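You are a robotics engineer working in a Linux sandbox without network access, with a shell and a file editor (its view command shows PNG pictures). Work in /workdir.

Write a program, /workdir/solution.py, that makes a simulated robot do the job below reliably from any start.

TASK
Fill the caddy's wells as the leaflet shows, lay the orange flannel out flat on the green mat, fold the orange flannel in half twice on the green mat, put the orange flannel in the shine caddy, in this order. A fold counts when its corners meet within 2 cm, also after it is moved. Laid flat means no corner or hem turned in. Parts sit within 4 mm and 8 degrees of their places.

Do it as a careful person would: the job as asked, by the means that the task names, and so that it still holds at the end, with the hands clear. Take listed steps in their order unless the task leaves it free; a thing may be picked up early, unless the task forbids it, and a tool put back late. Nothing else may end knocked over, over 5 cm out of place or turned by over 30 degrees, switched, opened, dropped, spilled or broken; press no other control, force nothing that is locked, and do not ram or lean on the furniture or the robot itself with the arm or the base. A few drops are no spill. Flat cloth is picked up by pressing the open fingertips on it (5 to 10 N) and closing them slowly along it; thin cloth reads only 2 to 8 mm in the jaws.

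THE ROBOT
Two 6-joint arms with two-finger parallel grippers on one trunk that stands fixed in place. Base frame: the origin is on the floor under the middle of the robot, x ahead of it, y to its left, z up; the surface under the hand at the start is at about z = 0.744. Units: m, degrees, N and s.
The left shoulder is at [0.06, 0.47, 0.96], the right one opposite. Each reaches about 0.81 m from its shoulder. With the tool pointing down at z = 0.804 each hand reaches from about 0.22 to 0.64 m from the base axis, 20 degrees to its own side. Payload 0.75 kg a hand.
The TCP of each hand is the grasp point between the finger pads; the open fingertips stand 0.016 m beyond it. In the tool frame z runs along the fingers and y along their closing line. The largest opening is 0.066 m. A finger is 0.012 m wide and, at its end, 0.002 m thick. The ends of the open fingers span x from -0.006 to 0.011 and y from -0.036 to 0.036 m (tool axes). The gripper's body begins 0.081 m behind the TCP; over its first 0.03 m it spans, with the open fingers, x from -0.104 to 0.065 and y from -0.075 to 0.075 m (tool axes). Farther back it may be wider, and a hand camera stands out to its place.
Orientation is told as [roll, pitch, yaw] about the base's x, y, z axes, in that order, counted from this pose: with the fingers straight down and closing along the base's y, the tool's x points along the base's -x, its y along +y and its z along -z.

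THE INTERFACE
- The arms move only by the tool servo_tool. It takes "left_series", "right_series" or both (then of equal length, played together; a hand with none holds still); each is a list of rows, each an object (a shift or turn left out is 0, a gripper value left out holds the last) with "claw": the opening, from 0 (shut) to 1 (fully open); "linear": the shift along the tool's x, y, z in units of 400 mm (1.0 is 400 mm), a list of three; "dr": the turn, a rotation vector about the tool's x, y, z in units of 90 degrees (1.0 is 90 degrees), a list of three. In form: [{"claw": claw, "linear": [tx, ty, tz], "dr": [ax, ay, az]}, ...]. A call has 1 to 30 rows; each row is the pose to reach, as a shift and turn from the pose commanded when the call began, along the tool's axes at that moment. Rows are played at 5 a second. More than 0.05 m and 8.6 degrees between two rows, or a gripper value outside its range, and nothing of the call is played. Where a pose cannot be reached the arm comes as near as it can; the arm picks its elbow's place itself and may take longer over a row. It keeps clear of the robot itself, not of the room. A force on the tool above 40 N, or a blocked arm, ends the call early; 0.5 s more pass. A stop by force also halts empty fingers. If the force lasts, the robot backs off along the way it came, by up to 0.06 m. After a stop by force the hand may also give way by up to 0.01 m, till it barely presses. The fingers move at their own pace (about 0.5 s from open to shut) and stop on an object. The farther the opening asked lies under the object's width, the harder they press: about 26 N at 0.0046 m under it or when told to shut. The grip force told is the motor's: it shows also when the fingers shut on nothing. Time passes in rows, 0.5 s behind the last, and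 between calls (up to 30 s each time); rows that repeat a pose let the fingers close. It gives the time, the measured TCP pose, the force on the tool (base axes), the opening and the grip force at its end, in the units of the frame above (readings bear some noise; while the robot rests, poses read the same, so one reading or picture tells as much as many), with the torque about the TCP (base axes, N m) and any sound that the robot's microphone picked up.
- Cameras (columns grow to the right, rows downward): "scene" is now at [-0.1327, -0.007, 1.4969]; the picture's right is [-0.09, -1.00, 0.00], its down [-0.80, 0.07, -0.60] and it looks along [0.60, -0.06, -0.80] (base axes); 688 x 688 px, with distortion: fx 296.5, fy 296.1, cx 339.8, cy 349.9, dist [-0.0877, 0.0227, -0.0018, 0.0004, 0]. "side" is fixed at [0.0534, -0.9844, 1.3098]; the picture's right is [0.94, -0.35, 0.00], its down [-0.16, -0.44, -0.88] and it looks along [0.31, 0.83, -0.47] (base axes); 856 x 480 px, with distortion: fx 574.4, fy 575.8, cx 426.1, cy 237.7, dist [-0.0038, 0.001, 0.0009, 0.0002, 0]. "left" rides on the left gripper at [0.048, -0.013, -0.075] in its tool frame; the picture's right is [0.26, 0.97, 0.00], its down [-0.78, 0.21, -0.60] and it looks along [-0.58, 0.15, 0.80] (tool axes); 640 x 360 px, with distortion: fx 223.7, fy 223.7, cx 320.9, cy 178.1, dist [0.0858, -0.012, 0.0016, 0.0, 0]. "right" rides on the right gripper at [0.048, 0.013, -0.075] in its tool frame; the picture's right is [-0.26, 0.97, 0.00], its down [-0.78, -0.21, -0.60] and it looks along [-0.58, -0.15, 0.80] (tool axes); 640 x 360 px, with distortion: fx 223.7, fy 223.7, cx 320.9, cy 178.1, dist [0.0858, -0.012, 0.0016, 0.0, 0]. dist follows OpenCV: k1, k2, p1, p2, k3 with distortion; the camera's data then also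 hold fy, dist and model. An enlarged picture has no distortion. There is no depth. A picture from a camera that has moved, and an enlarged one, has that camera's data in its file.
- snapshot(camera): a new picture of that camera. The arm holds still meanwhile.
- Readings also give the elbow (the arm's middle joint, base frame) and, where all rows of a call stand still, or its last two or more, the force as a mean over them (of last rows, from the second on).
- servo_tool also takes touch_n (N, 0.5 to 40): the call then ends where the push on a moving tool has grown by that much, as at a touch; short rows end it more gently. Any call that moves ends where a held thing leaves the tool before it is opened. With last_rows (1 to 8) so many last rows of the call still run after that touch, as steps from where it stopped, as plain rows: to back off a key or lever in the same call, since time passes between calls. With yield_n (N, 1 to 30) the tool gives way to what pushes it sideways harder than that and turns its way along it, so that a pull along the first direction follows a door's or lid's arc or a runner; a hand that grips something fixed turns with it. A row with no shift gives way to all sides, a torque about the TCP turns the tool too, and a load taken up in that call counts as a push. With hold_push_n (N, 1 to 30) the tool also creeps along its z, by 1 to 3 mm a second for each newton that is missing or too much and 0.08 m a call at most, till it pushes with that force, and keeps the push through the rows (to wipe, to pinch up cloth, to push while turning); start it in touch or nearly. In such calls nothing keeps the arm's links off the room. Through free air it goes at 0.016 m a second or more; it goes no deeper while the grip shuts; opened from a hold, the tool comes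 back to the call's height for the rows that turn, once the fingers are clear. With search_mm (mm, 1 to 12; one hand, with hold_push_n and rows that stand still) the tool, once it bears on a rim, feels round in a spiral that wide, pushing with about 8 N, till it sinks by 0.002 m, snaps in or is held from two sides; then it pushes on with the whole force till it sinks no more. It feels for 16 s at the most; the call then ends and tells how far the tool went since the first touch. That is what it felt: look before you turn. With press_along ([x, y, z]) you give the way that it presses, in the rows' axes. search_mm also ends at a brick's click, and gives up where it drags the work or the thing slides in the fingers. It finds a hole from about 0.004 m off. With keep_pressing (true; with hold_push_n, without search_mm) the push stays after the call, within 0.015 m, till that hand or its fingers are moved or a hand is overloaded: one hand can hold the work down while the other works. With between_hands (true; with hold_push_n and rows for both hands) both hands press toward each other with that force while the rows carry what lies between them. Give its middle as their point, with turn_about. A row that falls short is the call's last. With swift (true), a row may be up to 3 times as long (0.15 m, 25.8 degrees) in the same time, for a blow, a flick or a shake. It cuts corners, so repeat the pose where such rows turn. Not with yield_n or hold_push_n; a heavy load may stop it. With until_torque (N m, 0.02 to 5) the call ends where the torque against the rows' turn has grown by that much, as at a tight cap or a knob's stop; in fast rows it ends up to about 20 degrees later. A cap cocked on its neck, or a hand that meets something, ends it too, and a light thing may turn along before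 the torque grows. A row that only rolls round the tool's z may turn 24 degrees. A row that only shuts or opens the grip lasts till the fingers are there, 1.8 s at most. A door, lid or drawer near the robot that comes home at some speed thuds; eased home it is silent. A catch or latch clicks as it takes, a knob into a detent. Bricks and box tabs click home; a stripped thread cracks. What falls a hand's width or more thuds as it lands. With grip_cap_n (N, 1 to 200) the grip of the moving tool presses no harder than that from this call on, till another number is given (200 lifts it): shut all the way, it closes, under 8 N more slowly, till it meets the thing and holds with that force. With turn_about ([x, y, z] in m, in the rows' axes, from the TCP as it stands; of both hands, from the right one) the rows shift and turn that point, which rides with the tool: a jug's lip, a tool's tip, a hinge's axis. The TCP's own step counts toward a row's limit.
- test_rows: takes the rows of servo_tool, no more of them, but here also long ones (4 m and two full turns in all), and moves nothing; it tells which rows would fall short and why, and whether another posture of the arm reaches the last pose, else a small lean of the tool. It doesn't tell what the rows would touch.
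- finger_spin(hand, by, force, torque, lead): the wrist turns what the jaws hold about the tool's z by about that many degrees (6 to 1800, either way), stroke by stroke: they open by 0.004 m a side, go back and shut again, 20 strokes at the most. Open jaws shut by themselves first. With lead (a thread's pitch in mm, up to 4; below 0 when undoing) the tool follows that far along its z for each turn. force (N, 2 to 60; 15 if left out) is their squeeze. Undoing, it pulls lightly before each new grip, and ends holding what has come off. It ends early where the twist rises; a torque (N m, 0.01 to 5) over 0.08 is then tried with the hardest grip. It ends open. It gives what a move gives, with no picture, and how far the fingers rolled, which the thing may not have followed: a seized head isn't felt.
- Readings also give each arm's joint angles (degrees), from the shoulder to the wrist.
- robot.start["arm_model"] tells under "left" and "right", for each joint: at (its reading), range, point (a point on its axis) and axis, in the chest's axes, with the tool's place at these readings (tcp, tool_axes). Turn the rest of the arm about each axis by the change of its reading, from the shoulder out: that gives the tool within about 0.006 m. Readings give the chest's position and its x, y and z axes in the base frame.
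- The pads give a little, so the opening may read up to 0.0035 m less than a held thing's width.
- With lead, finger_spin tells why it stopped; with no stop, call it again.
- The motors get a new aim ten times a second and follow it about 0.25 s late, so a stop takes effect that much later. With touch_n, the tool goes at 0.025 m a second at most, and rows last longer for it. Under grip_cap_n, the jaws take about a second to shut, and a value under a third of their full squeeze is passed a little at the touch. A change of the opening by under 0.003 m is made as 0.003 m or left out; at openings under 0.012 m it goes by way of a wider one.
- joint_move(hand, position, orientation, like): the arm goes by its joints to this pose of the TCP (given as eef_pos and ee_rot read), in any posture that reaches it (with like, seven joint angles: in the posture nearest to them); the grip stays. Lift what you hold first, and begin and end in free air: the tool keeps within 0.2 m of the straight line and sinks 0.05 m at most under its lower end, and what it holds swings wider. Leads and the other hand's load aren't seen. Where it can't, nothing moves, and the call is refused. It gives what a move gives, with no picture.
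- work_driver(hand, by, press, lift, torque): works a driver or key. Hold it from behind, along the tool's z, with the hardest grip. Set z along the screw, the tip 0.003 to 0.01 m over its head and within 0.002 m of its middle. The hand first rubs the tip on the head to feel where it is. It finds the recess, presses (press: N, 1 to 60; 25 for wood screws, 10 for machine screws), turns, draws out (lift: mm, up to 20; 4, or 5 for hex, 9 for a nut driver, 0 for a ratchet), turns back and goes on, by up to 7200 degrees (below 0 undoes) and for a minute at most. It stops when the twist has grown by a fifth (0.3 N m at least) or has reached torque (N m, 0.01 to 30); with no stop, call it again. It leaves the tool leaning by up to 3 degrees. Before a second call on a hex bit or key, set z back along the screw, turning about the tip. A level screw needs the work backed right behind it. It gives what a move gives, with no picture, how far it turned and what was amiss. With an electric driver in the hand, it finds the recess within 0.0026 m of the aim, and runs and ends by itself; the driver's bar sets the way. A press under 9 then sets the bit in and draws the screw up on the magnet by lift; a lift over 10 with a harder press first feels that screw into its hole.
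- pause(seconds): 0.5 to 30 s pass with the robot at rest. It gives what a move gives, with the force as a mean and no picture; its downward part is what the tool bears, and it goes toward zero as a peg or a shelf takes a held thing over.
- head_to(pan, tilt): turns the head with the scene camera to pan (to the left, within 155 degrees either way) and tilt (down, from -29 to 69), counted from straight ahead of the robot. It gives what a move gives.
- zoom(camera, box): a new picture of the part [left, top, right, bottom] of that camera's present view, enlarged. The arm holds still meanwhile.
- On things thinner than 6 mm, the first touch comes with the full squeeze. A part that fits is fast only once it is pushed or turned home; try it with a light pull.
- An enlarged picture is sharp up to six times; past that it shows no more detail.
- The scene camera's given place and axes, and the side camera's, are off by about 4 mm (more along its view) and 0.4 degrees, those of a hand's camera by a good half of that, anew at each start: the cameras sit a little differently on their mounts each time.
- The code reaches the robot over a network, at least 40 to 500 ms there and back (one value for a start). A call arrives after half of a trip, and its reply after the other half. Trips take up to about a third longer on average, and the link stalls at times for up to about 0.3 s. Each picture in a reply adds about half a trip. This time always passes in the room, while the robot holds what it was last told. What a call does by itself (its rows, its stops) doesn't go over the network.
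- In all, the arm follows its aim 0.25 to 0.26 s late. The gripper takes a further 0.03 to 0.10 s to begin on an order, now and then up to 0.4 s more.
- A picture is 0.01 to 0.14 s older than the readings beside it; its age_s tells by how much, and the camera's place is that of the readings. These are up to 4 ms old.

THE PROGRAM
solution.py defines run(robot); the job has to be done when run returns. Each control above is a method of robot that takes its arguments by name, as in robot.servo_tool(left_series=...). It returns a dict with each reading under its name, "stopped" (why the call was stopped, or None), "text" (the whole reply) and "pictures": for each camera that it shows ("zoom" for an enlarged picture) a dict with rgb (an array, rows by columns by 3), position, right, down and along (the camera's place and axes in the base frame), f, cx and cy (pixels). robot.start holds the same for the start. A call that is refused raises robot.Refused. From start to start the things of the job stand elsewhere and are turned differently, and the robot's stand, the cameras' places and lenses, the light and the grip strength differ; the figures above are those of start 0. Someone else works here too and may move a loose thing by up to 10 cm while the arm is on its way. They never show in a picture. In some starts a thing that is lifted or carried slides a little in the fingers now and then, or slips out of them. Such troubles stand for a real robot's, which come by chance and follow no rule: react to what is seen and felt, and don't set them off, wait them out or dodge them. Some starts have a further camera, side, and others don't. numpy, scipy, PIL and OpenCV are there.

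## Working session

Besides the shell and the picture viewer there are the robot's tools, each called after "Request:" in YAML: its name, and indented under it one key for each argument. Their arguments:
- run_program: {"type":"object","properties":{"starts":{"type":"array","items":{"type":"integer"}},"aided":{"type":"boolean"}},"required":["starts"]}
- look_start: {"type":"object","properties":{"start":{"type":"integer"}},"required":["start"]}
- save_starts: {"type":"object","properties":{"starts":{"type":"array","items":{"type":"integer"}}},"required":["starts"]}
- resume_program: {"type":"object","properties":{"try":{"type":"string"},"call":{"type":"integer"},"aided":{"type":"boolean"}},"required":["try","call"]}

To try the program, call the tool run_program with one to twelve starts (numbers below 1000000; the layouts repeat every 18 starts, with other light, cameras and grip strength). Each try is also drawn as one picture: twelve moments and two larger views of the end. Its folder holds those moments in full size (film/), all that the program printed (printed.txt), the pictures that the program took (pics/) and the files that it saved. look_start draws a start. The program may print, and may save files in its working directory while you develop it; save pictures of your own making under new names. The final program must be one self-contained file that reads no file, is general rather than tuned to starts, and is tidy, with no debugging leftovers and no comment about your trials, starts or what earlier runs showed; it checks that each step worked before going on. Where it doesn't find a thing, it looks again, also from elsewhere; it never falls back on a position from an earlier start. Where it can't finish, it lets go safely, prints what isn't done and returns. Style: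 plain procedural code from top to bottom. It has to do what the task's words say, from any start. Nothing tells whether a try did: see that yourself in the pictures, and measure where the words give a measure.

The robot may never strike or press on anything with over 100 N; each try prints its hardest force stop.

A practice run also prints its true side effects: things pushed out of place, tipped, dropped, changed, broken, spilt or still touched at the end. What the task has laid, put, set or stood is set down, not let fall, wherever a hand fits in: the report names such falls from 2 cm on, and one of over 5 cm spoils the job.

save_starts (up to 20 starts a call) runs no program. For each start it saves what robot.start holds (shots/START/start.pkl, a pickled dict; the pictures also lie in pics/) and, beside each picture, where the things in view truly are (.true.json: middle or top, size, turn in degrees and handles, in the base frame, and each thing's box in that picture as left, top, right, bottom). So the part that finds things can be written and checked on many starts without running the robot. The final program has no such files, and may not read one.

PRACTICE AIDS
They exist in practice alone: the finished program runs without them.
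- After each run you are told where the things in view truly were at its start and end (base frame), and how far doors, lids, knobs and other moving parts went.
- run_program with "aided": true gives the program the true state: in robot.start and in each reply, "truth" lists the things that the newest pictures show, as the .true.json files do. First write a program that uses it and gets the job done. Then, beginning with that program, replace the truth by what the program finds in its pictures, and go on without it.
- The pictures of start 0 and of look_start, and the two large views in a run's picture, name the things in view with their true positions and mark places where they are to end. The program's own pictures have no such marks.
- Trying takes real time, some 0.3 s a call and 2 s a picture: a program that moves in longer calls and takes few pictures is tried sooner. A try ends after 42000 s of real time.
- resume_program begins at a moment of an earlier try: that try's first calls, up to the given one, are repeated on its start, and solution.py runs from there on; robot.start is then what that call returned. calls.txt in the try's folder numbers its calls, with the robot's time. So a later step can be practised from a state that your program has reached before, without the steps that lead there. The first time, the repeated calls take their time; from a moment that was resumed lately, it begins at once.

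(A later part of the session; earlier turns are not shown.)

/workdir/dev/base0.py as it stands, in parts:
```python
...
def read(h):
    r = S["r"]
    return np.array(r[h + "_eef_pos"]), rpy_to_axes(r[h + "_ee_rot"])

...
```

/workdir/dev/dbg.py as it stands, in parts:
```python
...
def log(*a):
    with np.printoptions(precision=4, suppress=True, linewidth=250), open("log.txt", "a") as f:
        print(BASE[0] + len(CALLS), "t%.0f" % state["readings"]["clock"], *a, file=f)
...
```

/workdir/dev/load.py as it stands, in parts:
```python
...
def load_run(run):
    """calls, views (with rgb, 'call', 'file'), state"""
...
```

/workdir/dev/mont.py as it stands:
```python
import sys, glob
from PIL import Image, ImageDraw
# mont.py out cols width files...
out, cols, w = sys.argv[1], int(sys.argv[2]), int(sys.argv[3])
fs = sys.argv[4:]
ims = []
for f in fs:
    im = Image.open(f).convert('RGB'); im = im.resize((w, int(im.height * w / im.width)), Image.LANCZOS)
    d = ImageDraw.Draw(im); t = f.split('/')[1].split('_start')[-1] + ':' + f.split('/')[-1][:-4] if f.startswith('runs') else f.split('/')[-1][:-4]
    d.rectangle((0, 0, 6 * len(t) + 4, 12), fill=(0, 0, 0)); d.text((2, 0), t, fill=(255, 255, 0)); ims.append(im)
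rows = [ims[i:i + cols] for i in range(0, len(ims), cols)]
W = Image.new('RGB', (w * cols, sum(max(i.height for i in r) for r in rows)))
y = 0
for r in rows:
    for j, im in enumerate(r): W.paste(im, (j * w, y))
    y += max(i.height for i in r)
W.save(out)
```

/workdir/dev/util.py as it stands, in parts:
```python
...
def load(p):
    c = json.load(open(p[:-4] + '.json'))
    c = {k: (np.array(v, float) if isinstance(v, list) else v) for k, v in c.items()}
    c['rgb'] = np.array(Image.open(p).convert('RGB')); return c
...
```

Request:
run_program:
  starts: [14,12,19,20,22,24,26,28,31,35]
  aided: true

```text
start 14: the program ran to its end; ended at 295 s after 210 calls; force stops 0; side effects: none; picture: runs/027_start14/film.png
truly, at the start (base frame, m): wax tin middle [0.238, 0.553, 0.753], turned 164.0 degrees; dauber middle [0.225, 0.315, 0.779], turned -136.0 degrees; cream jar middle [0.325, 0.525, 0.764], turned -42.0 degrees; edge dye bottle middle [0.285, 0.388, 0.777], turned -92.0 degrees; orange flannel middle [0.476, 0.44, 0.755], its own corners [[0.515, 0.427, 0.741], [0.477, 0.344, 0.741], [0.482, 0.336, 0.743], [0.403, 0.479, 0.742]], 37% lying open; green mat top [0.345, 0.065, 0.744], turned -90.0 degrees; caddy top [0.375, -0.26, 0.746], turned -90.0 degrees; shine caddy middle [0.335, -0.26, 0.756], turned -90.0 degrees; leaflet middle [0.627, -0.01, 0.873], turned -94.0 degrees; heel dowel middle [0.372, 0.675, 0.769], turned 0.0 degrees; heel dowel middle [0.417, 0.675, 0.769], turned 0.0 degrees; steel shank middle [0.28, 0.673, 0.76], turned 0.0 degrees; cork filler middle [0.347, 0.736, 0.76], turned 0.0 degrees
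truly, at the end (base frame, m): wax tin middle [0.231, -0.179, 0.759], turned 13.0 degrees; dauber middle [0.231, -0.241, 0.785], turned 177.0 degrees; cream jar middle [0.231, -0.297, 0.77], turned -51.0 degrees; edge dye bottle middle [0.23, -0.357, 0.783], turned -79.0 degrees; orange flannel middle [0.476, 0.44, 0.755], its own corners [[0.515, 0.427, 0.741], [0.477, 0.344, 0.741], [0.482, 0.336, 0.743], [0.403, 0.479, 0.742]], 37% lying open; green mat top [0.345, 0.065, 0.744], turned -90.0 degrees; caddy top [0.374, -0.261, 0.746], turned -90.0 degrees; steel shank middle [0.28, 0.673, 0.76], turned 0.0 degrees; heel dowel middle [0.372, 0.675, 0.769], turned 0.0 degrees; rubber top piece middle [0.244, 0.735, 0.762], turned 0.0 degrees; toe half middle [0.378, -0.698, 0.761], turned 0.0 degrees; heel dowel middle [0.417, 0.675, 0.769], turned 0.0 degrees; cork filler middle [0.347, 0.736, 0.76], turned 0.0 degrees; toe half middle [0.378, -0.782, 0.761], turned 0.0 degrees; toe plate middle [0.441, 0.735, 0.761], turned 0.0 degrees; dark heel lift middle [0.244, 0.823, 0.761], turned 0.0 degrees

start 12: the program ran to its end; ended at 343 s after 239 calls; force stops 0; side effects: none; picture: runs/027_start12/film.png
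truly, at the start (base frame, m): wax tin middle [0.24, 0.217, 0.753], turned 143.0 degrees; dauber middle [0.265, 0.424, 0.779], turned 169.0 degrees; cream jar middle [0.317, 0.267, 0.764], turned -90.0 degrees; edge dye bottle middle [0.333, 0.174, 0.777], turned -100.0 degrees; orange flannel middle [0.496, 0.279, 0.756], its own corners [[0.525, 0.268, 0.741], [0.498, 0.177, 0.741], [0.547, 0.194, 0.744], [0.43, 0.31, 0.741]], 29% lying open; green mat top [0.395, -0.085, 0.744], turned -90.0 degrees; caddy top [0.425, -0.41, 0.746], turned -90.0 degrees; steel shank middle [0.33, 0.523, 0.76], turned 0.0 degrees; heel dowel middle [0.423, 0.525, 0.769], turned 0.0 degrees; heel dowel middle [0.468, 0.525, 0.769], turned 0.0 degrees; cork filler middle [0.397, 0.586, 0.76], turned 0.0 degrees; rubber top piece middle [0.294, 0.585, 0.762], turned 0.0 degrees
truly, at the end (base frame, m): wax tin middle [0.276, -0.328, 0.759], turned 108.0 degrees; dauber middle [0.276, -0.39, 0.785], turned 118.0 degrees; cream jar middle [0.275, -0.447, 0.77], turned -99.0 degrees; edge dye bottle middle [0.276, -0.504, 0.783], turned 123.0 degrees; orange flannel middle [0.496, 0.279, 0.756], its own corners [[0.525, 0.268, 0.741], [0.498, 0.177, 0.741], [0.547, 0.194, 0.744], [0.43, 0.31, 0.741]], 29% lying open; green mat top [0.395, -0.085, 0.744], turned -90.0 degrees; caddy top [0.42, -0.409, 0.746], turned -90.0 degrees; rubber top piece middle [0.294, 0.585, 0.762], turned 0.0 degrees; dark heel lift middle [0.294, 0.673, 0.761], turned 0.0 degrees; cork filler middle [0.397, 0.586, 0.76], turned 0.0 degrees; dark heel lift middle [0.394, 0.673, 0.761], turned 0.0 degrees; steel shank middle [0.33, 0.523, 0.76], turned 0.0 degrees; parts board middle [0.395, 0.665,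 0.756], turned -90.0 degrees; heel dowel middle [0.423, 0.525, 0.769], turned 0.0 degrees; leather sole middle [0.395, 0.773, 0.768], turned 0.0 degrees; heel dowel middle [0.468, 0.525, 0.769], turned 0.0 degrees

start 19: the program ran to its end; ended at 384 s after 251 calls; force stops 0; side effects: none; picture: runs/027_start19/film.png
truly, at the start (base frame, m): wax tin middle [0.344, 0.299, 0.753], turned -88.0 degrees; dauber middle [0.312, 0.089, 0.779], turned -42.0 degrees; cream jar middle [0.4, 0.086, 0.764], turned -93.0 degrees; edge dye bottle middle [0.374, 0.156, 0.777], turned -101.0 degrees; orange flannel middle [0.636, 0.19, 0.753], its own corners [[0.668, 0.173, 0.741], [0.637, 0.086, 0.741], [0.622, 0.079, 0.749], [0.544, 0.26, 0.741]], 37% lying open; green mat top [0.495, -0.135, 0.744], turned -90.0 degrees; caddy top [0.525, -0.46, 0.746], turned -90.0 degrees; steel shank middle [0.43, 0.473, 0.76], turned 0.0 degrees
truly, at the end (base frame, m): wax tin middle [0.38, -0.376, 0.759], turned -157.0 degrees; dauber middle [0.38, -0.438, 0.785], turned -34.0 degrees; cream jar middle [0.378, -0.495, 0.77], turned 124.0 degrees; edge dye bottle middle [0.381, -0.553, 0.783], turned 124.0 degrees; orange flannel middle [0.636, 0.19, 0.753], its own corners [[0.668, 0.173, 0.741], [0.637, 0.086, 0.741], [0.622, 0.079, 0.749], [0.544, 0.26, 0.741]], 37% lying open; green mat top [0.495, -0.135, 0.744], turned -90.0 degrees; caddy top [0.523, -0.459, 0.746], turned -90.0 degrees; dark heel lift middle [0.394, 0.623, 0.761], turned 0.0 degrees; rubber top piece middle [0.394, 0.535, 0.762], turned 0.0 degrees; dark heel lift middle [0.494, 0.623, 0.761], turned 0.0 degrees; steel shank middle [0.43, 0.473, 0.76], turned 0.0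 degrees; leather sole middle [0.495, 0.723, 0.768], turned 0.0 degrees; parts board middle [0.495, 0.615, 0.756], turned -90.0 degrees; cork filler middle [0.497, 0.536, 0.76], turned 0.0 degrees; shine caddy middle [0.483, -0.459, 0.756], turned -90.0 degrees; heel dowel middle [0.523, 0.475, 0.769], turned 0.0 degrees

start 20: the program ran to its end; ended at 400 s after 238 calls; force stops 0; side effects: none; picture: runs/027_start20/film.png
truly, at the start (base frame, m): wax tin middle [0.357, 0.349, 0.753], turned 146.0 degrees; dauber middle [0.269, 0.063, 0.779], turned -17.0 degrees; cream jar middle [0.381, 0.215, 0.764], turned -94.0 degrees; edge dye bottle middle [0.36, 0.147, 0.777], turned 86.0 degrees; orange flannel middle [0.531, 0.164, 0.755], its own corners [[0.561, 0.152, 0.741], [0.532, 0.056, 0.741], [0.546, 0.065, 0.743], [0.446, 0.223, 0.741]], 37% lying open; green mat top [0.445, -0.135, 0.744], turned -90.0 degrees; caddy top [0.475, -0.46, 0.746], turned -90.0 degrees; shine caddy middle [0.435, -0.46, 0.756], turned -90.0 degrees; leaflet middle [0.737, -0.318, 0.873], turned -89.0 degrees; steel shank middle [0.38, 0.473, 0.76], turned 0.0 degrees; heel dowel middle [0.473, 0.475, 0.769], turned 0.0 degrees
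truly, at the end (base frame, m): wax tin middle [0.326, -0.379, 0.759], turned 54.0 degrees; dauber middle [0.326, -0.442, 0.785], turned -18.0 degrees; cream jar middle [0.327, -0.498, 0.77], turned 25.0 degrees; edge dye bottle middle [0.324, -0.557, 0.783], turned -57.0 degrees; orange flannel middle [0.531, 0.164, 0.755], its own corners [[0.561, 0.152, 0.741], [0.532, 0.056, 0.741], [0.546, 0.065, 0.743], [0.446, 0.223, 0.741]], 37% lying open; green mat top [0.445, -0.135, 0.744], turned -90.0 degrees; caddy top [0.469, -0.462, 0.746], turned -90.0 degrees; dark heel lift middle [0.344, 0.623, 0.761], turned 0.0 degrees; rubber top piece middle [0.344, 0.535, 0.762], turned 0.0 degrees; dark heel lift middle [0.444, 0.623, 0.761], turned 0.0 degrees; steel shank middle [0.38, 0.473, 0.76], turned 0.0 degrees; cork filler middle [0.447, 0.536, 0.76], turned 0.0 degrees; leather sole middle [0.445, 0.723, 0.768], turned 0.0 degrees; parts board middle [0.445, 0.615, 0.756], turned -90.0 degrees; heel dowel middle [0.473, 0.475, 0.769], turned 0.0 degrees; shine caddy middle [0.429, -0.462, 0.756], turned -90.0 degrees

start 22: the program ran to its end; ended at 406 s after 284 calls; force stops 1, the hardest at 40 N; side effects: none; picture: runs/027_start22/film.png
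truly, at the start (base frame, m): wax tin middle [0.343, 0.172, 0.753], turned 34.0 degrees; dauber middle [0.35, 0.304, 0.779], turned 171.0 degrees; cream jar middle [0.47, 0.357, 0.764], turned -118.0 degrees; edge dye bottle middle [0.453, 0.156, 0.777], turned -59.0 degrees; orange flannel middle [0.635, 0.193, 0.757], its own corners [[0.657, 0.172, 0.741], [0.649, 0.104, 0.758], [0.65, 0.091, 0.761], [0.579, 0.271, 0.741]], 29% lying open; green mat top [0.495, -0.135, 0.744], turned -90.0 degrees; caddy top [0.525, -0.46, 0.746], turned -90.0 degrees; steel shank middle [0.43, 0.473, 0.76], turned 0.0 degrees; heel dowel middle [0.522, 0.475, 0.769], turned 0.0 degrees; heel dowel middle [0.567, 0.475, 0.769], turned 0.0 degrees; rubber top piece middle [0.394, 0.535, 0.762], turned 0.0 degrees; cork filler middle [0.497, 0.536, 0.76], turned 0.0 degrees
truly, at the end (base frame, m): wax tin middle [0.381, -0.383, 0.759], turned -17.0 degrees; dauber middle [0.381, -0.413, 0.78], turned 173.0 degrees; cream jar middle [0.383, -0.503, 0.77], turned 75.0 degrees; edge dye bottle middle [0.382, -0.56, 0.783], turned 154.0 degrees; orange flannel middle [0.635, 0.193, 0.757], its own corners [[0.657, 0.172, 0.741], [0.649, 0.104, 0.758], [0.65, 0.091, 0.761], [0.579, 0.271, 0.741]], 29% lying open; green mat top [0.495, -0.135, 0.744], turned -90.0 degrees; caddy top [0.525, -0.463, 0.746], turned -89.0 degrees; dark heel lift middle [0.394, 0.623, 0.761], turned 0.0 degrees; rubber top piece middle [0.394, 0.535, 0.762], turned 0.0 degrees; steel shank middle [0.43, 0.473, 0.76], turned 0.0 degrees; dark heel lift middle [0.494, 0.623, 0.761], turned 0.0 degrees; leather sole middle [0.495, 0.723, 0.768], turned 0.0 degrees; cork filler middle [0.497, 0.536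, 0.76], turned 0.0 degrees; parts board middle [0.495, 0.615, 0.756], turned -90.0 degrees; shine caddy middle [0.485, -0.464, 0.756], turned -89.0 degrees; heel dowel middle [0.522, 0.475, 0.769], turned 0.0 degrees

start 24: the program ran to its end; ended at 395 s after 251 calls; force stops 0; side effects: none; picture: runs/027_start24/film.png
truly, at the start (base frame, m): wax tin middle [0.394, 0.424, 0.753], turned 115.0 degrees; dauber middle [0.274, 0.415, 0.779], turned 19.0 degrees; cream jar middle [0.302, 0.221, 0.764], turned 175.0 degrees; edge dye bottle middle [0.315, 0.492, 0.777], turned -34.0 degrees; orange flannel middle [0.558, 0.342, 0.756], its own corners [[0.584, 0.334, 0.741], [0.557, 0.244, 0.741], [0.604, 0.265, 0.744], [0.483, 0.371, 0.741]], 31% lying open; green mat top [0.445, -0.035, 0.744], turned -90.0 degrees; caddy top [0.475, -0.36, 0.746], turned -90.0 degrees; heel dowel middle [0.473, 0.575, 0.769], turned 0.0 degrees; steel shank middle [0.38, 0.573, 0.76], turned 0.0 degrees; heel dowel middle [0.518, 0.575, 0.769], turned 0.0 degrees; cork filler middle [0.447, 0.636, 0.76], turned 0.0 degrees; rubber top piece middle [0.344, 0.635, 0.762], turned 0.0 degrees; toe plate middle [0.541, 0.635, 0.761], turned 0.0 degrees; dark heel lift middle [0.444, 0.723, 0.761], turned 0.0 degrees; dark heel lift middle [0.344, 0.723, 0.761], turned 0.0 degrees; parts board middle [0.445, 0.715, 0.756], turned -90.0 degrees
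truly, at the end (base frame, m): wax tin middle [0.332, -0.278, 0.759], turned 38.0 degrees; dauber middle [0.331, -0.34, 0.785], turned -53.0 degrees; cream jar middle [0.343, 0.205, 0.762], turned 122.0 degrees; edge dye bottle middle [0.331, -0.455, 0.783], turned -94.0 degrees; orange flannel middle [0.558, 0.342, 0.756], its own corners [[0.584, 0.334, 0.741], [0.557, 0.244, 0.741], [0.604, 0.265, 0.744], [0.483, 0.371, 0.741]], 31% lying open; green mat top [0.445, -0.035, 0.744], turned -90.0 degrees; caddy top [0.475, -0.36, 0.746], turned -90.0 degrees; rubber top piece middle [0.344, 0.635, 0.762], turned 0.0 degrees; steel shank middle [0.38, 0.573, 0.76], turned 0.0 degrees; dark heel lift middle [0.344, 0.723, 0.761], turned 0.0 degrees; cork filler middle [0.447, 0.636, 0.76], turned 0.0 degrees; heel dowel middle [0.473, 0.575, 0.769], turned 0.0 degrees; dark heel lift middle [0.444, 0.723, 0.761], turned 0.0 degrees; parts board middle [0.445, 0.715, 0.756], turned -90.0 degrees; heel dowel middle [0.518, 0.575, 0.769], turned 0.0 degrees; toe plate middle [0.541, 0.635, 0.761], turned 0.0 degrees

start 26: the program ran to its end; ended at 325 s after 233 calls; force stops 0; side effects: none; picture: runs/027_start26/film.png
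truly, at the start (base frame, m): wax tin middle [0.316, 0.468, 0.753], turned -174.0 degrees; dauber middle [0.309, 0.185, 0.779], turned -164.0 degrees; cream jar middle [0.394, 0.195, 0.764], turned 44.0 degrees; edge dye bottle middle [0.406, 0.272, 0.777], turned 138.0 degrees; orange flannel middle [0.556, 0.331, 0.755], its own corners [[0.589, 0.317, 0.741], [0.557, 0.23, 0.743], [0.543, 0.22, 0.741], [0.475, 0.381, 0.741]], 39% lying open; green mat top [0.445, -0.035, 0.744], turned -90.0 degrees; caddy top [0.475, -0.36, 0.746], turned -90.0 degrees
truly, at the end (base frame, m): wax tin middle [0.33, -0.277, 0.759], turned 98.0 degrees; dauber middle [0.329, -0.34, 0.785], turned -172.0 degrees; cream jar middle [0.311, 0.135, 0.766], turned 84.0 degrees; edge dye bottle middle [0.329, -0.454, 0.783], turned 104.0 degrees; orange flannel middle [0.556, 0.331, 0.755], its own corners [[0.589, 0.317, 0.741], [0.557, 0.23, 0.743], [0.543, 0.22, 0.741], [0.475, 0.381, 0.741]], 39% lying open; green mat top [0.445, -0.035, 0.744], turned -90.0 degrees; caddy top [0.473, -0.358, 0.746], turned -90.0 degrees; rubber top piece middle [0.344, 0.635, 0.762], turned 0.0 degrees; steel shank middle [0.38, 0.573, 0.76], turned 0.0 degrees; dark heel lift middle [0.344, 0.723, 0.761], turned 0.0 degrees; cork filler middle [0.447, 0.636, 0.76], turned 0.0 degrees; heel dowel middle [0.472, 0.575, 0.769], turned 0.0 degrees; dark heel lift middle [0.444, 0.723, 0.761], turned 0.0 degrees; parts board middle [0.445, 0.715, 0.756], turned -90.0 degrees; heel dowel middle [0.517, 0.575, 0.769], turned 0.0 degrees; leather sole middle [0.445, 0.823, 0.768], turned 0.0 degrees

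start 28: the program ran to its end; ended at 326 s after 250 calls; force stops 0; side effects: none; picture: runs/027_start28/film.png
truly, at the start (base frame, m): wax tin middle [0.362, 0.267, 0.753], turned 124.0 degrees; dauber middle [0.502, 0.32, 0.779], turned -89.0 degrees; cream jar middle [0.381, 0.115, 0.764], turned -20.0 degrees; edge dye bottle middle [0.475, 0.092, 0.777], turned 46.0 degrees; orange flannel middle [0.651, 0.185, 0.758], its own corners [[0.677, 0.177, 0.741], [0.64, 0.088, 0.741], [0.698, 0.104, 0.75], [0.555, 0.264, 0.742]], 30% lying open; green mat top [0.495, -0.135, 0.744], turned -90.0 degrees; caddy top [0.525, -0.46, 0.746], turned -90.0 degrees; steel shank middle [0.43, 0.473, 0.76], turned 0.0 degrees
truly, at the end (base frame, m): wax tin middle [0.38, -0.379, 0.759], turned 58.0 degrees; dauber middle [0.379, -0.439, 0.785], turned -121.0 degrees; cream jar middle [0.379, -0.498, 0.77], turned -163.0 degrees; edge dye bottle middle [0.379, -0.556, 0.783], turned -93.0 degrees; orange flannel middle [0.651, 0.185, 0.758], its own corners [[0.677, 0.177, 0.741], [0.64, 0.088, 0.741], [0.698, 0.104, 0.75], [0.555, 0.264, 0.742]], 30% lying open; green mat top [0.495, -0.135, 0.744], turned -90.0 degrees; caddy top [0.523, -0.46, 0.746], turned -90.0 degrees; dark heel lift middle [0.394, 0.623, 0.761], turned 0.0 degrees; rubber top piece middle [0.394, 0.535, 0.762], turned 0.0 degrees; steel shank middle [0.43, 0.473, 0.76], turned 0.0 degrees; dark heel lift middle [0.494, 0.623, 0.761], turned 0.0 degrees; cork filler middle [0.497, 0.536, 0.76], turned 0.0 degrees; parts board middle [0.495, 0.615, 0.756], turned -90.0 degrees; leather sole middle [0.495, 0.723, 0.768], turned 0.0 degrees; shine caddy middle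 [0.483, -0.46, 0.756], turned -90.0 degrees; heel dowel middle [0.523, 0.475, 0.769], turned 0.0 degrees

start 31: the program ran to its end; ended at 362 s after 251 calls; force stops 0; side effects: none; picture: runs/027_start31/film.png
truly, at the start (base frame, m): wax tin middle [0.392, 0.175, 0.753], turned -165.0 degrees; dauber middle [0.297, 0.221, 0.779], turned -165.0 degrees; cream jar middle [0.405, 0.387, 0.764], turned 174.0 degrees; edge dye bottle middle [0.305, 0.151, 0.777], turned 132.0 degrees; orange flannel middle [0.583, 0.25, 0.759], its own corners [[0.606, 0.224, 0.741], [0.567, 0.163, 0.763], [0.607, 0.157, 0.741], [0.512, 0.289, 0.741]], 28% lying open; green mat top [0.445, -0.085, 0.744], turned -90.0 degrees; caddy top [0.475, -0.41, 0.746], turned -90.0 degrees; heel dowel middle [0.472, 0.525, 0.769], turned 0.0 degrees; heel dowel middle [0.517, 0.525, 0.769], turned 0.0 degrees; steel shank middle [0.38, 0.523, 0.76], turned 0.0 degrees; cork filler middle [0.447, 0.586, 0.76], turned 0.0 degrees; rubber top piece middle [0.344, 0.585, 0.762], turned 0.0 degrees; toe plate middle [0.541, 0.585, 0.761], turned 0.0 degrees; shine caddy middle [0.435, -0.41, 0.756], turned -90.0 degrees
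truly, at the end (base frame, m): wax tin middle [0.331, -0.329, 0.759], turned 141.0 degrees; dauber middle [0.332, -0.391, 0.785], turned -174.0 degrees; cream jar middle [0.333, -0.446, 0.77], turned 143.0 degrees; edge dye bottle middle [0.332, -0.504, 0.783], turned -6.0 degrees; orange flannel middle [0.583, 0.25, 0.759], its own corners [[0.606, 0.224, 0.741], [0.567, 0.163, 0.763], [0.607, 0.157, 0.741], [0.512, 0.289, 0.741]], 28% lying open; green mat top [0.445, -0.085, 0.744], turned -90.0 degrees; caddy top [0.475, -0.41, 0.746], turned -90.0 degrees; rubber top piece middle [0.344, 0.585, 0.762], turned 0.0 degrees; dark heel lift middle [0.344, 0.673, 0.761], turned 0.0 degrees; steel shank middle [0.38, 0.523, 0.76], turned 0.0 degrees; cork filler middle [0.447, 0.586, 0.76], turned 0.0 degrees; dark heel lift middle [0.444, 0.673, 0.761], turned 0.0 degrees; parts board middle [0.445, 0.665, 0.756], turned -90.0 degrees; heel dowel middle [0.472, 0.525, 0.769], turned 0.0 degrees; leather sole middle [0.445, 0.773, 0.768], turned 0.0 degrees; heel dowel middle [0.517, 0.525, 0.769], turned 0.0 degrees

start 35: the program ran to its end; ended at 325 s after 237 calls; force stops 0; side effects: none; picture: runs/027_start35/film.png
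truly, at the start (base frame, m): wax tin middle [0.442, 0.344, 0.753], turned -144.0 degrees; dauber middle [0.472, 0.154, 0.779], turned -143.0 degrees; cream jar middle [0.358, 0.198, 0.764], turned -116.0 degrees; edge dye bottle middle [0.357, 0.264, 0.777], turned 8.0 degrees; orange flannel middle [0.558, 0.2, 0.756], its own corners [[0.594, 0.169, 0.741], [0.555, 0.093, 0.741], [0.59, 0.123, 0.757], [0.467, 0.304, 0.741]], 32% lying open; green mat top [0.495, -0.135, 0.744], turned -90.0 degrees; caddy top [0.525, -0.46, 0.746], turned -90.0 degrees; steel shank middle [0.43, 0.473, 0.76], turned 0.0 degrees; heel dowel middle [0.523, 0.475, 0.769], turned 0.0 degrees; heel dowel middle [0.568, 0.475, 0.769], turned 0.0 degrees; rubber top piece middle [0.394, 0.535, 0.762], turned 0.0 degrees; cork filler middle [0.497, 0.536, 0.76], turned 0.0 degrees
truly, at the end (base frame, m): wax tin middle [0.379, -0.377, 0.759], turned 136.0 degrees; dauber middle [0.382, -0.44, 0.785], turned 164.0 degrees; cream jar middle [0.38, -0.496, 0.77], turned 117.0 degrees; edge dye bottle middle [0.379, -0.555, 0.783], turned -137.0 degrees; orange flannel middle [0.558, 0.2, 0.756], its own corners [[0.594, 0.169, 0.741], [0.555, 0.093, 0.741], [0.59, 0.123, 0.757], [0.467, 0.304, 0.741]], 32% lying open; green mat top [0.495, -0.135, 0.744], turned -90.0 degrees; caddy top [0.524, -0.46, 0.746], turned -90.0 degrees; dark heel lift middle [0.394, 0.623, 0.761], turned 0.0 degrees; rubber top piece middle [0.394, 0.535, 0.762], turned 0.0 degrees; steel shank middle [0.43, 0.473, 0.76], turned 0.0 degrees; dark heel lift middle [0.494, 0.623, 0.761], turned 0.0 degrees; leather sole middle [0.495, 0.723, 0.768], turned 0.0 degrees; cork filler middle [0.497, 0.536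, 0.76], turned 0.0 degrees; parts board middle [0.495, 0.615, 0.756], turned -90.0 degrees; shine caddy middle [0.484, -0.46, 0.756], turned -90.0 degrees; heel dowel middle [0.523, 0.475, 0.769], turned 0.0 degrees
```

```bash
cd /workdir; cat > dev/lg.sh <<'E'
#!/bin/bash
# lg.sh run : compact log
sed -E 's/np\.(int64|float64)//g; s/([0-9]\.[0-9]{4})[0-9]+/\1/g; s/  +/ /g; s/\[ /[/g' $1/log.txt | grep -v MARK | cut -c1-${2:-170}
E
chmod +x dev/lg.sh
for r in runs/027_*; do echo "== $r"; dev/lg.sh $r 260 | grep -E "STOPPED|TROUBLE|SEARCH|None|False|REFUSED|Error|w 0\.00"; done; echo; for r in runs/027_*; do echo -n "${r#runs/027_start}: "; dev/lg.sh $r | grep -E "tried" | awk '{printf "%s ", $4}'; echo -n " | "; dev/lg.sh $r | grep -E "CHECK" | sed -E 's/.*CHECK //; s/ 0\. *\].*/]/; s/(\.[0-9])[0-9]+/\1/g' | tr '\n' ' '; echo; done
```

```text
== runs/027_start12
119 t176 SEEN dauber None [0.277, -0.393, 0.785] 0 [0.3818 -0.4076 0.0165]
123 t176 SEEN dauber None [0.277, -0.393, 0.785] 0 [0.3817 -0.4076 0.0167]
127 t176 SEEN dauber None [0.277, -0.393, 0.785] 0 [0.3818 -0.4076 0.0165]
127 t176 TROUBLE the dauber is not in its well
230 t336 SEEN edge dye bottle None [0.276, -0.504, 0.783] 0 [0.3804 -0.4058 0.0067]
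234 t336 SEEN edge dye bottle None [0.276, -0.504, 0.783] 0 [0.3804 -0.4058 0.0064]
238 t336 SEEN edge dye bottle None [0.276, -0.504, 0.783] 0 [0.3804 -0.4058 0.0066]
238 t336 TROUBLE the edge dye bottle is not in its well
== runs/027_start14
12 t15 CLOSE left wax tin None 0.03 [0.265, 0.469, 0.753]
156 t216 STOPPED servo_tool stopped in row 3 (right hand): it sank and bears again, or is held from two sides; the commanded pose is now the measured one
156 t216 SEARCH 1.2431] right joints allow a turn about the tool's z of: [250.0, -10.0] the right tool went since the first touch: [-0.0009, -0.001, -0.0115] chest position: [0.0001, -0.0002, 0.96] chest axes: [[1.0, 0.0, 0.0], [0.0, 1.0, 0.0], [0.0, 0.0, 1.0]
== runs/027_start19
136 t217 STOPPED servo_tool stopped in row 3 (right hand): it sank and bears again, or is held from two sides; the commanded pose is now the measured one
136 t217 SEARCH ht joints allow a turn about the tool's z of: [230.0, -110.0] the right tool went since the first touch: [-0.0058, 0.0033, -0.0141] chest position: [-0.0, 0.0, 0.9599] chest axes: [[1.0, 0.0, 0.0001], [0.0, 1.0, -0.0001], [-0.0001, 0.0001, 1.0]
145 t225 SEEN dauber None [0.38, -0.438, 0.785] 0 [0.4802 -0.4584 -0. ]
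149 t225 SEEN dauber None [0.38, -0.438, 0.785] 0 [0.4802 -0.4583 -0. ]
153 t225 SEEN dauber None [0.38, -0.438, 0.785] 0 [0.4802 -0.4583 -0.0001]
153 t225 TROUBLE the dauber is not in its well
245 t376 STOPPED servo_tool stopped in row 3 (right hand): it sank and bears again, or is held from two sides; the commanded pose is now the measured one
245 t376 SEARCH joints allow a turn about the tool's z of: [120.0, -220.0] the right tool went since the first touch: [0.0046, -0.0012, -0.0128] chest position: [-0.0, 0.0001, 0.9599] chest axes: [[1.0, 0.0, 0.0001], [0.0, 1.0, -0.0001], [-0.0001, 0.0001, 1.0]
== runs/027_start20
148 t250 CLOSE right cream jar None 0.05 [0.378, -0.03, 0.768]
175 t307 STOPPED servo_tool stopped in row 3 (right hand): it sank and bears again, or is held from two sides; the commanded pose is now the measured one
175 t307 SEARCH nts allow a turn about the tool's z of: [100.0, -240.0] the right tool went since the first touch: [0.0013, -0.0027, -0.0107] chest position: [-0.0001, 0.0002, 0.9601] chest axes: [[1.0, 0.0, 0.0002], [0.0, 1.0, -0.0002], [-0.0002, 0.0002, 1.0]
184 t316 SEEN cream jar None [0.327, -0.498, 0.77] 0 [0.4343 -0.4582 -0.0039]
188 t316 SEEN cream jar None [0.327, -0.498, 0.77] 0 [0.4343 -0.4582 -0.0041]
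188 t316 TROUBLE the cream jar is not in its well
== runs/027_start22
136 t191 STOPPED servo_tool stopped in row 3 (right hand): it sank and bears again, or is held from two sides; the commanded pose is now the measured one
136 t191 SEARCH 2211] right joints allow a turn about the tool's z of: [240.0, -110.0] the right tool went since the first touch: [0.0005, 0.0034, -0.0133] chest position: [-0.0001, 0.0001, 0.9602] chest axes: [[1.0, 0.0, 0.0], [0.0, 1.0, 0.0], [0.0, 0.0, 1.0]
150 t206 CLOSE left cream jar None 0.06 [0.544, 0.374, 0.764]
196 t284 SEARCH inger_force: 19.6 right_joint angles: [-5.5, 17.1, 0.0, 124.9, 0.6, 39.4, 67.1] right_elbow: [0.204, -0.484, 1.2291] right joints allow a turn about the tool's z of: [100.0, -240.0] the right tool went since the first touch: [0.0012, -0.0003, -
230 t334 STOPPED servo_tool stopped in row 3 (right hand): the force on the tool passed its limit at 40 N (the readings are from after the stop); the commanded pose is now the me
== runs/027_start24
159 t254 STOPPED servo_tool stopped in row 4 (left hand): the held thing left the tool; the commanded pose is now the measured one
189 t297 CLOSE left cream jar None 0.41 [0.343, 0.205, 0.762]
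198 t311 CLOSE left cream jar None 0.41 [0.343, 0.205, 0.762]
199 t313 TROUBLE the cream jar is not in its well
== runs/027_start26
154 t215 STOPPED servo_tool stopped in row 5 (left hand): the held thing left the tool; the commanded pose is now the measured one
164 t229 CLOSE left cream jar None 0.39 [0.311, 0.135, 0.766]
173 t242 CLOSE left cream jar None 0.38 [0.311, 0.135, 0.766]
182 t255 CLOSE left cream jar None 0.38 [0.311, 0.135, 0.766]
183 t256 TROUBLE the cream jar is not in its well
== runs/027_start28
192 t256 SEEN cream jar None [0.379, -0.498, 0.77] 0 [0.4817 -0.4556 -0.0023]
196 t256 SEEN cream jar None [0.379, -0.498, 0.77] 0 [0.4817 -0.4555 -0.0024]
200 t256 SEEN cream jar None [0.379, -0.498, 0.77] 0 [0.4817 -0.4555 -0.0025]
200 t256 TROUBLE the cream jar is not in its well
== runs/027_start31
52 t79 CLOSE left wax tin None 0.02 [0.398, 0.243, 0.753]
== runs/027_start35

12: 0.0075 0.0043 0.0070 0.0054  | [-1.2 -0.9] [-3.6 -3.3] [-1.2 -0.0] [-2.8 3.4] 
14: 0.0077 0.0073 0.0021 0.0077  | [-0.3 -1.3 -0. ] 0.8 [0.7, 0.7] [-0.2 -1.8] [-1.2 -0.1] [-1.3 -2.4 -0. ] 0.6 [0.7, 0.8] 
19: 0.0060 0.0003 0.0070 0.0008  | [-1.2 -0.7] [-2.0 2.2] [-2.6 0.7 -0. ] 0.8 [0.7, 0.7] [1.9 0.6] 
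20: 0.0081 0.0082 0.0015 0.0071  | [-1.8 -0.9 -0. ] 0.8 [0.7, 0.7] [-2.4 -0.9] [-4.8 -0.8] [-1.8 -0.5] 
22: 0.0072 0.0013 0.0009 0.0099 0.0072  | [-0.9 -1.1] [0.9 0.2] [-0.0 -0.1] [-1.3 -0.2] 
24: 0.0076 0.0081 0.0081  | [-0.8 -0.9] [-1.3 0.2] [-1.6 0.5 -0. ] 0.7 [0.7, 0.8] 
26: 0.0080 0.0072 0.0081  | [-1.4 -0.3] [-0.4 -1.2] [-1.3 -0.3] 
28: 0.0078 0.0080 0.0082 0.0070  | [-1.7 -1.6 -0. ] 0.8 [0.7, 0.7] [-1.4 0.6] [-3.3 -1.6] [-1.6 -0.6 -0. ] 0.6 [0.7, 0.8] 
31: 0.0086 0.0086 0.0074 0.0073  | [-1.0 -1.5 -0. ] 0.8 [0.7, 0.7] [-0.5 -1.2] [-0.0 -0.0] [-0.4 0.6 -0. ] 0.7 [0.7, 0.8] 
35: 0.0073 0.0084 0.0044 0.0067  | [-2.2 -0.6] [0.3 -0.6] [-2.2 1.1] [-2.0 -0.3] 
```

```bash
cd /workdir && dev/lg.sh runs/027_start22 150 | sed -n '/^12[0-9] /,$p' | grep -v "WELL GRIP" | head -60; echo; dev/lg.sh runs/027_start24 150 | grep -E "^1[5-9][0-9]" | grep -v "WELL GRIP"; echo; dev/lg.sh runs/027_start26 150 | grep -E "^1[4-6][0-9]"| grep -v "WELL GRIP"; python3 dev/mont.py pics/m.png 4 400 $(for s in 22 24 26 12; do ls runs/027_start$s/pics/*zoom.png | tail -1; done) runs/027_start24/pics/19[01]*.png runs/027_start26/pics/16[2345]*.png
```

```text
126 t172 gripped right [0.3565 -0.0146 0.7778] miss [-1. -1.4 -1.2] [-0.2 0.3 0.5] F [-0.5, 1.4, -1.0] w 0.0264 19.8
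129 t178 WELL [0.0203 1.041 0. ] 60 0.0264
134 t182 over well right [0.3791 -0.4376 0.7976] miss [0.1 0.3 -0.2] [-0.1 0.2 0.5] F [-6.8, -0.6, 1.2] w 0.0264 19.9
135 t184 tried 0.0013 right [0.3807 -0.4372 0.7915] miss [1.7 0.7 4.7] [-0.1 -0.4 0.6] F [-0.4, 0.7, 17.1] w 0.0264 19.6
136 t191 STOPPED servo_tool stopped in row 3 (right hand): it sank and bears again, or is held from two sides; the commanded pose is now the measured 
136 t191 SEARCH 2211] right joints allow a turn about the tool's z of: [240.0, -110.0] the right tool went since the first touch: [0.0005, 0.0034, -0.
136 t191 seated 0.0147 right [0.3811 -0.4335 0.7782] miss [0. 0. 0.] [0. 0. 0.] F [-2.9, 0.2, 0.7] w 0.0266 20.0
140 t195 CHECK [0.9443 0.2747 0. ] 0.7053 [0.746, 0.824]
145 t199 SEEN cream jar [0.4732 0.3571 0.741 ] [0.47, 0.357, 0.764] 0 [0.4809 -0.4607 -0.0079]
148 t205 CLOSE left cream jar [0.4797 0.3593 0.74 ] 0.78 [0.492, 0.362, 0.764]
150 t206 CLOSE left cream jar None 0.06 [0.544, 0.374, 0.764]
156 t211 SEEN cream jar [0.5482 0.3743 0.741 ] [0.544, 0.374, 0.764] 0 [0.4809 -0.4607 -0.0079]
159 t217 CLOSE left cream jar [0.547 0.375 0.74 ] 0.77 [0.544, 0.374, 0.764]
161 t218 CLOSE left cream jar [0.5473 0.3756 0.74 ] 0.80 [0.544, 0.374, 0.764]
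168 t225 gripped left [0.5481 0.3746 0.7738] miss [-2.2 -0.4 -2.2] [0.1 0.2 -0.4] F [2.9, -0.5, -0.2] w 0.0428 20.3
172 t233 stood left [0.3525 -0.0206 0.7776] miss [-1.7 -4.9 -0.2] [-0.2 0.4 -0.8] F [1.1, -1.9, 4.5] w 0.0426 19.8
178 t246 CLOSE right cream jar [0.3519 -0.0183 0.744 ] 0.79 [0.353, -0.019, 0.768]
180 t248 CLOSE right cream jar [0.3516 -0.018 0.744 ] 0.82 [0.353, -0.019, 0.768]
186 t254 gripped right [0.3537 -0.0149 0.7806] miss [0.4 0.6 0.6] [0.4 -0.2 0.1] F [3.9, 6.9, -0.4] w 0.0428 19.8
189 t261 WELL [-1.2189 -0.1865 0. ] 42 0.0426
194 t266 over well right [0.3784 -0.502 0.8022] miss [0.4 -1. 1.6] [0.1 -0. 0.2] F [-10.8, 2.4, 8.0] w 0.0426 20.5
195 t268 tried 0.0009 right [0.3777 -0.4981 0.7947] miss [-0.3 2.8 5.1] [0.4 -0.2 0.3] F [-3.4, 2.9, 25.9] w 0.0428 19.6
196 t284 SEARCH inger_force: 19.6 right_joint angles: [-5.5, 17.1, 0.0, 124.9, 0.6, 39.4, 67.1] right_elbow: [0.204, -0.484, 1.2291] right joints allo
196 t284 seated 0.0011 right [0.379 -0.4981 0.7945] miss [0. 0. 0.] [0. 0. 0.] F [2.1, -2.9, 11.2] w 0.0426 19.6
201 t295 stood right [0.3595 -0.0064 0.7983] miss [3.5 5.2 17.7] [1.8 -1. 0.2] F [-4.7, -7.6, 17.4] w 0.0418 18.1
208 t303 SEEN cream jar [0.3617 -0.0112 0.741 ] [0.36, -0.012, 0.768] 0 [0.481 -0.4645 0.0024]
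211 t311 CLOSE right cream jar [0.3588 -0.0105 0.744 ] 0.81 [0.36, -0.012, 0.768]
213 t312 CLOSE right cream jar [0.3588 -0.01 0.744 ] 0.86 [0.36, -0.012, 0.768]
220 t319 gripped right [0.3584 -0.0117 0.772 ] miss [-2.1 -4.1 -8. ] [0.3 -0.4 -0.3] F [3.1, 4.0, -0.4] w 0.0426 19.9
223 t326 WELL [-1.3256 -0.1429 0. ] 56 0.0426
228 t331 over well right [0.3812 -0.5026 0.7876] miss [4.2 -2.1 -4.4] [0. -1.8 -0.2] F [6.9, -0.4, -5.2] w 0.0426 19.9
229 t333 tried 0.0099 right [0.3786 -0.5018 0.777 ] miss [1.6 -1.2 -3.9] [0.2 -1.2 -0.2] F [-4.6, 1.2, 20.3] w 0.0432 20.4
230 t334 STOPPED servo_tool stopped in row 3 (right hand): the force on the tool passed its limit at 40 N (the readings are from after the stop); the 
230 t334 seated 0.0097 right [0.3785 -0.5017 0.7772] miss [0. 0. 0.] [0. 0. 0.] F [-1.5, 0.4, 3.7] w 0.043 20.3
234 t339 CHECK [-0.0338 -0.1087 0. ] 0.8149 [0.746, 0.794]
239 t343 SEEN edge dye bottle [0.4548 0.1558 0.741 ] [0.453, 0.156, 0.777] 0 [0.481 -0.4645 0.0024]
242 t349 CLOSE left edge dye bottle [0.454 0.156 0.74 ] 0.72 [0.453, 0.156, 0.777]
244 t350 CLOSE left edge dye bottle [0.4536 0.1563 0.74 ] 0.75 [0.453, 0.156, 0.777]
251 t358 gripped left [0.4582 0.1535 0.7833] miss [2.2 -1. 1.3] [0. -0.1 -0.3] F [-3.4, 1.9, 3.2] w 0.0312 20.0
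255 t364 stood left [0.3566 -0.0209 0.7877] miss [-0. -1.2 0.4] [0. 0. -0.5] F [-1.1, 1.2, 2.5] w 0.0312 19.9
261 t377 CLOSE right edge dye bottle [0.3543 -0.0156 0.744 ] 0.78 [0.355, -0.017, 0.781]
263 t378 CLOSE right edge dye bottle [0.3543 -0.0158 0.744 ] 0.78 [0.355, -0.017, 0.781]
268 t384 gripped right [0.3569 -0.0132 0.7856] miss [1. 0.1 -0.4] [0.4 0.1 -0.1] F [1.7, 2.9, 5.0] w 0.0312 19.3
271 t390 WELL [-0.8959 -0.4161 0. ] 53 0.0312
276 t395 over well right [0.378 -0.5628 0.8042] miss [-1.4 0.9 -1.4] [0. 0.5 -0.3] F [-2.4, 0.5, 1.7] w 0.0312 19.3
277 t397 tried 0.0072 right [0.3784 -0.563 0.7934] miss [-1.1 0.6 -1.2] [-0. 0.2 -0.2] F [2.4, -0.7, 3.6] w 0.0312 18.7
278 t398 seated 0.0133 right [0.3784 -0.5628 0.7873] miss [-1. 0.9 -0.3] [-0. 0.2 -0.2] F [1.4, -0.2, 5.6] w 0.0312 19.8
282 t403 CHECK [-1.3124 -0.2436 0. ] 0.6951 [0.746, 0.821]

150 t241 CLOSE left cream jar [0.2948 0.2199 0.74 ] 0.87 [0.302, 0.221, 0.764]
157 t250 gripped left [0.2955 0.218 0.7754] miss [-1.3 0.2 -0.6] [0.4 0.4 0.3] F [0.2, 0.2, 5.1] w 0.0427 32.8
159 t254 STOPPED servo_tool stopped in row 4 (left hand): the held thing left the tool; the commanded pose is now the measured one
159 t254 stood left [0.3064 0.1263 0.8715] miss [0. 0. 0.] [0. 0. 0.] F [-0.9, 0.5, -0.1] w 0.0 22.7
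166 t261 SEEN cream jar [0.3314 0.211 0.741 ] [0.339, 0.213, 0.762] 90 [0.4279 -0.3617 -0.0024]
169 t269 CLOSE left cream jar [0.3287 0.2116 0.74 ] 0.46 [0.339, 0.213, 0.762]
171 t271 CLOSE left cream jar [0.3291 0.212 0.74 ] 0.42 [0.339, 0.213, 0.762]
177 t279 gripped left [0.3323 0.2086 0.779 ] miss [0.9 -1.3 3. ] [-0.4 -0.4 -0.3] F [4.2, -3.1, -0.1] w 0.0516 32.5
184 t288 SEEN cream jar [0.3248 0.1974 0.741 ] [0.343, 0.205, 0.762] 90 [0.4279 -0.3617 -0.0023]
187 t295 CLOSE left cream jar [0.3319 0.2037 0.74 ] 0.45 [0.343, 0.205, 0.762]
189 t297 CLOSE left cream jar None 0.41 [0.343, 0.205, 0.762]
195 t303 SEEN cream jar [0.3247 0.1974 0.741 ] [0.343, 0.205, 0.762] 90 [0.4278 -0.3617 -0.0022]
198 t311 CLOSE left cream jar None 0.41 [0.343, 0.205, 0.762]
199 t313 TROUBLE the cream jar is not in its well

144 t199 SEEN cream jar [0.3945 0.1985 0.741 ] [0.394, 0.195, 0.764] 0 [0.4293 -0.3561 -0.0044]
147 t206 CLOSE left cream jar [0.3932 0.1972 0.74 ] 0.89 [0.394, 0.195, 0.764]
149 t207 CLOSE left cream jar [0.393 0.1971 0.74 ] 0.89 [0.394, 0.195, 0.764]
152 t211 gripped left [0.3941 0.1942 0.7747] miss [-0.4 -0.3 -1.3] [-0. -0.1 0.4] F [2.2, -0.3, 4.8] w 0.0427 20.4
154 t215 STOPPED servo_tool stopped in row 5 (left hand): the held thing left the tool; the commanded pose is now the measured one
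154 t215 stood left [0.3516 0.0712 0.8712] miss [0. 0. 0.] [0. 0. 0.] F [0.5, -0.5, 0.3] w 0.0 16.4
161 t222 SEEN cream jar [0.2848 0.1306 0.741 ] [0.311, 0.135, 0.766] 90 [0.4293 -0.3561 -0.0047]
164 t229 CLOSE left cream jar None 0.39 [0.311, 0.135, 0.766]Traceback (most recent call last):
  File "/workdir/dev/mont.py", line 8, in <module>
    im = Image.open(f).convert('RGB'); im = im.resize((w, int(im.height * w / im.width)), Image.LANCZOS)
         ~~~~~~~~~~^^^
    fp = builtins.open(filename, "rb")
FileNotFoundError: [Errno 2] No such file or directory: 'runs/027_start24/pics/19[01]*.png'
```

View /workdir/pics/m.png

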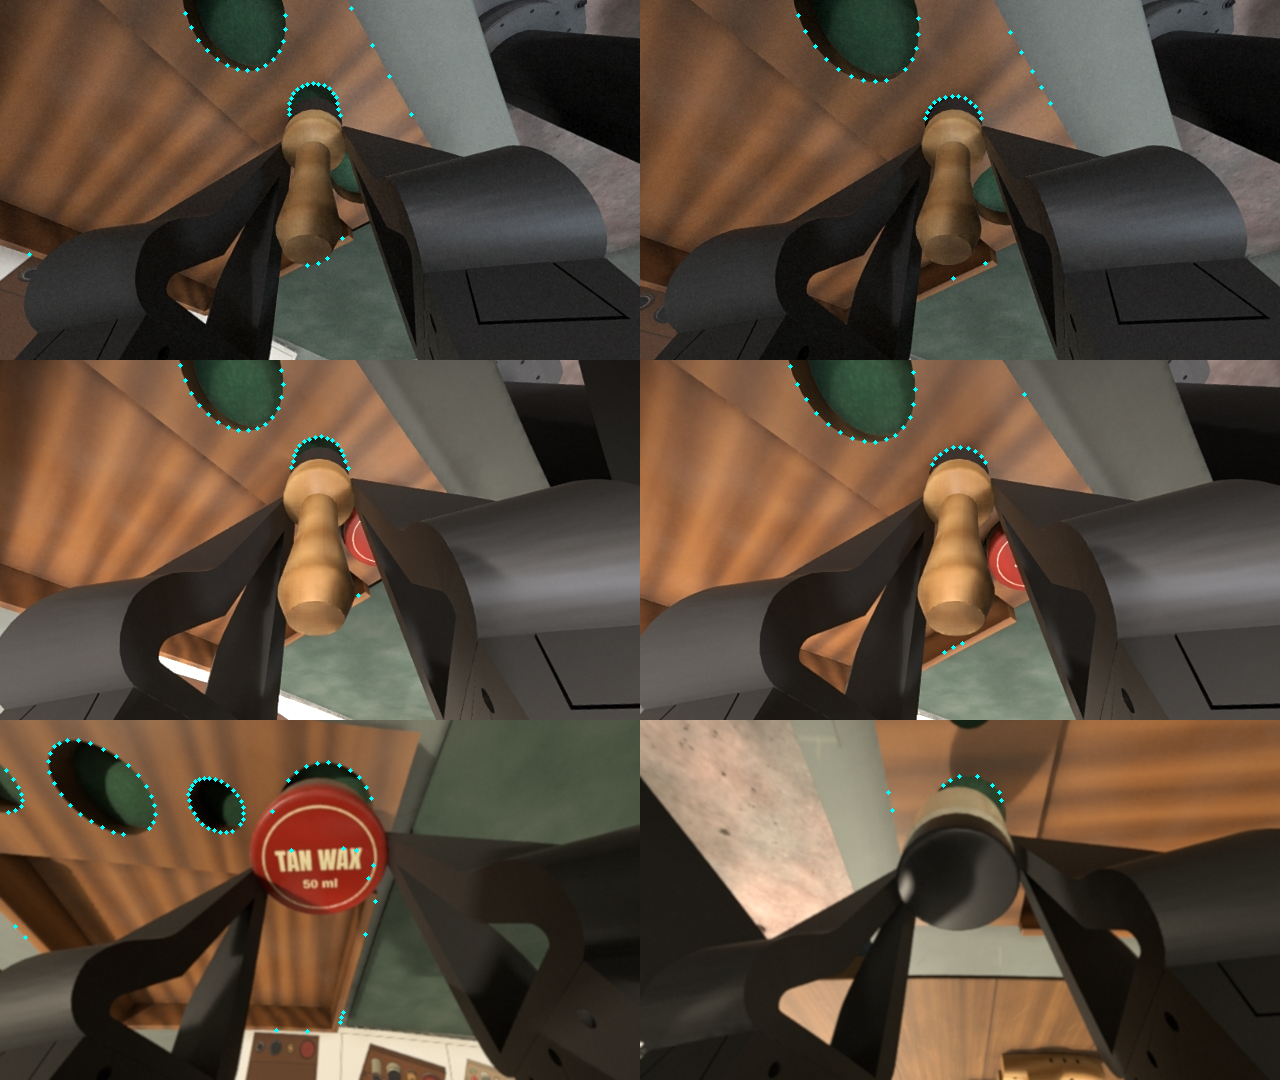

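```bash
cd /workdir && python3 - <<'E'
exec(open('/workdir/dev/load.py').read())
fs=[]
for s,calls_ in ((22,(189,223,234)),(24,(166,169)),(26,(161,164))):
    calls, views, st = load_run(f'runs/027_start{s}')
    for c in calls_: fs+=[v['file'] for v in views if v['call']==c][-1:]
    if s==22: fs.append(views[-1]['file'])
os.system('python3 dev/mont.py pics/m.png 4 420 '+' '.join(fs))
E
```

```text
(no output)
```

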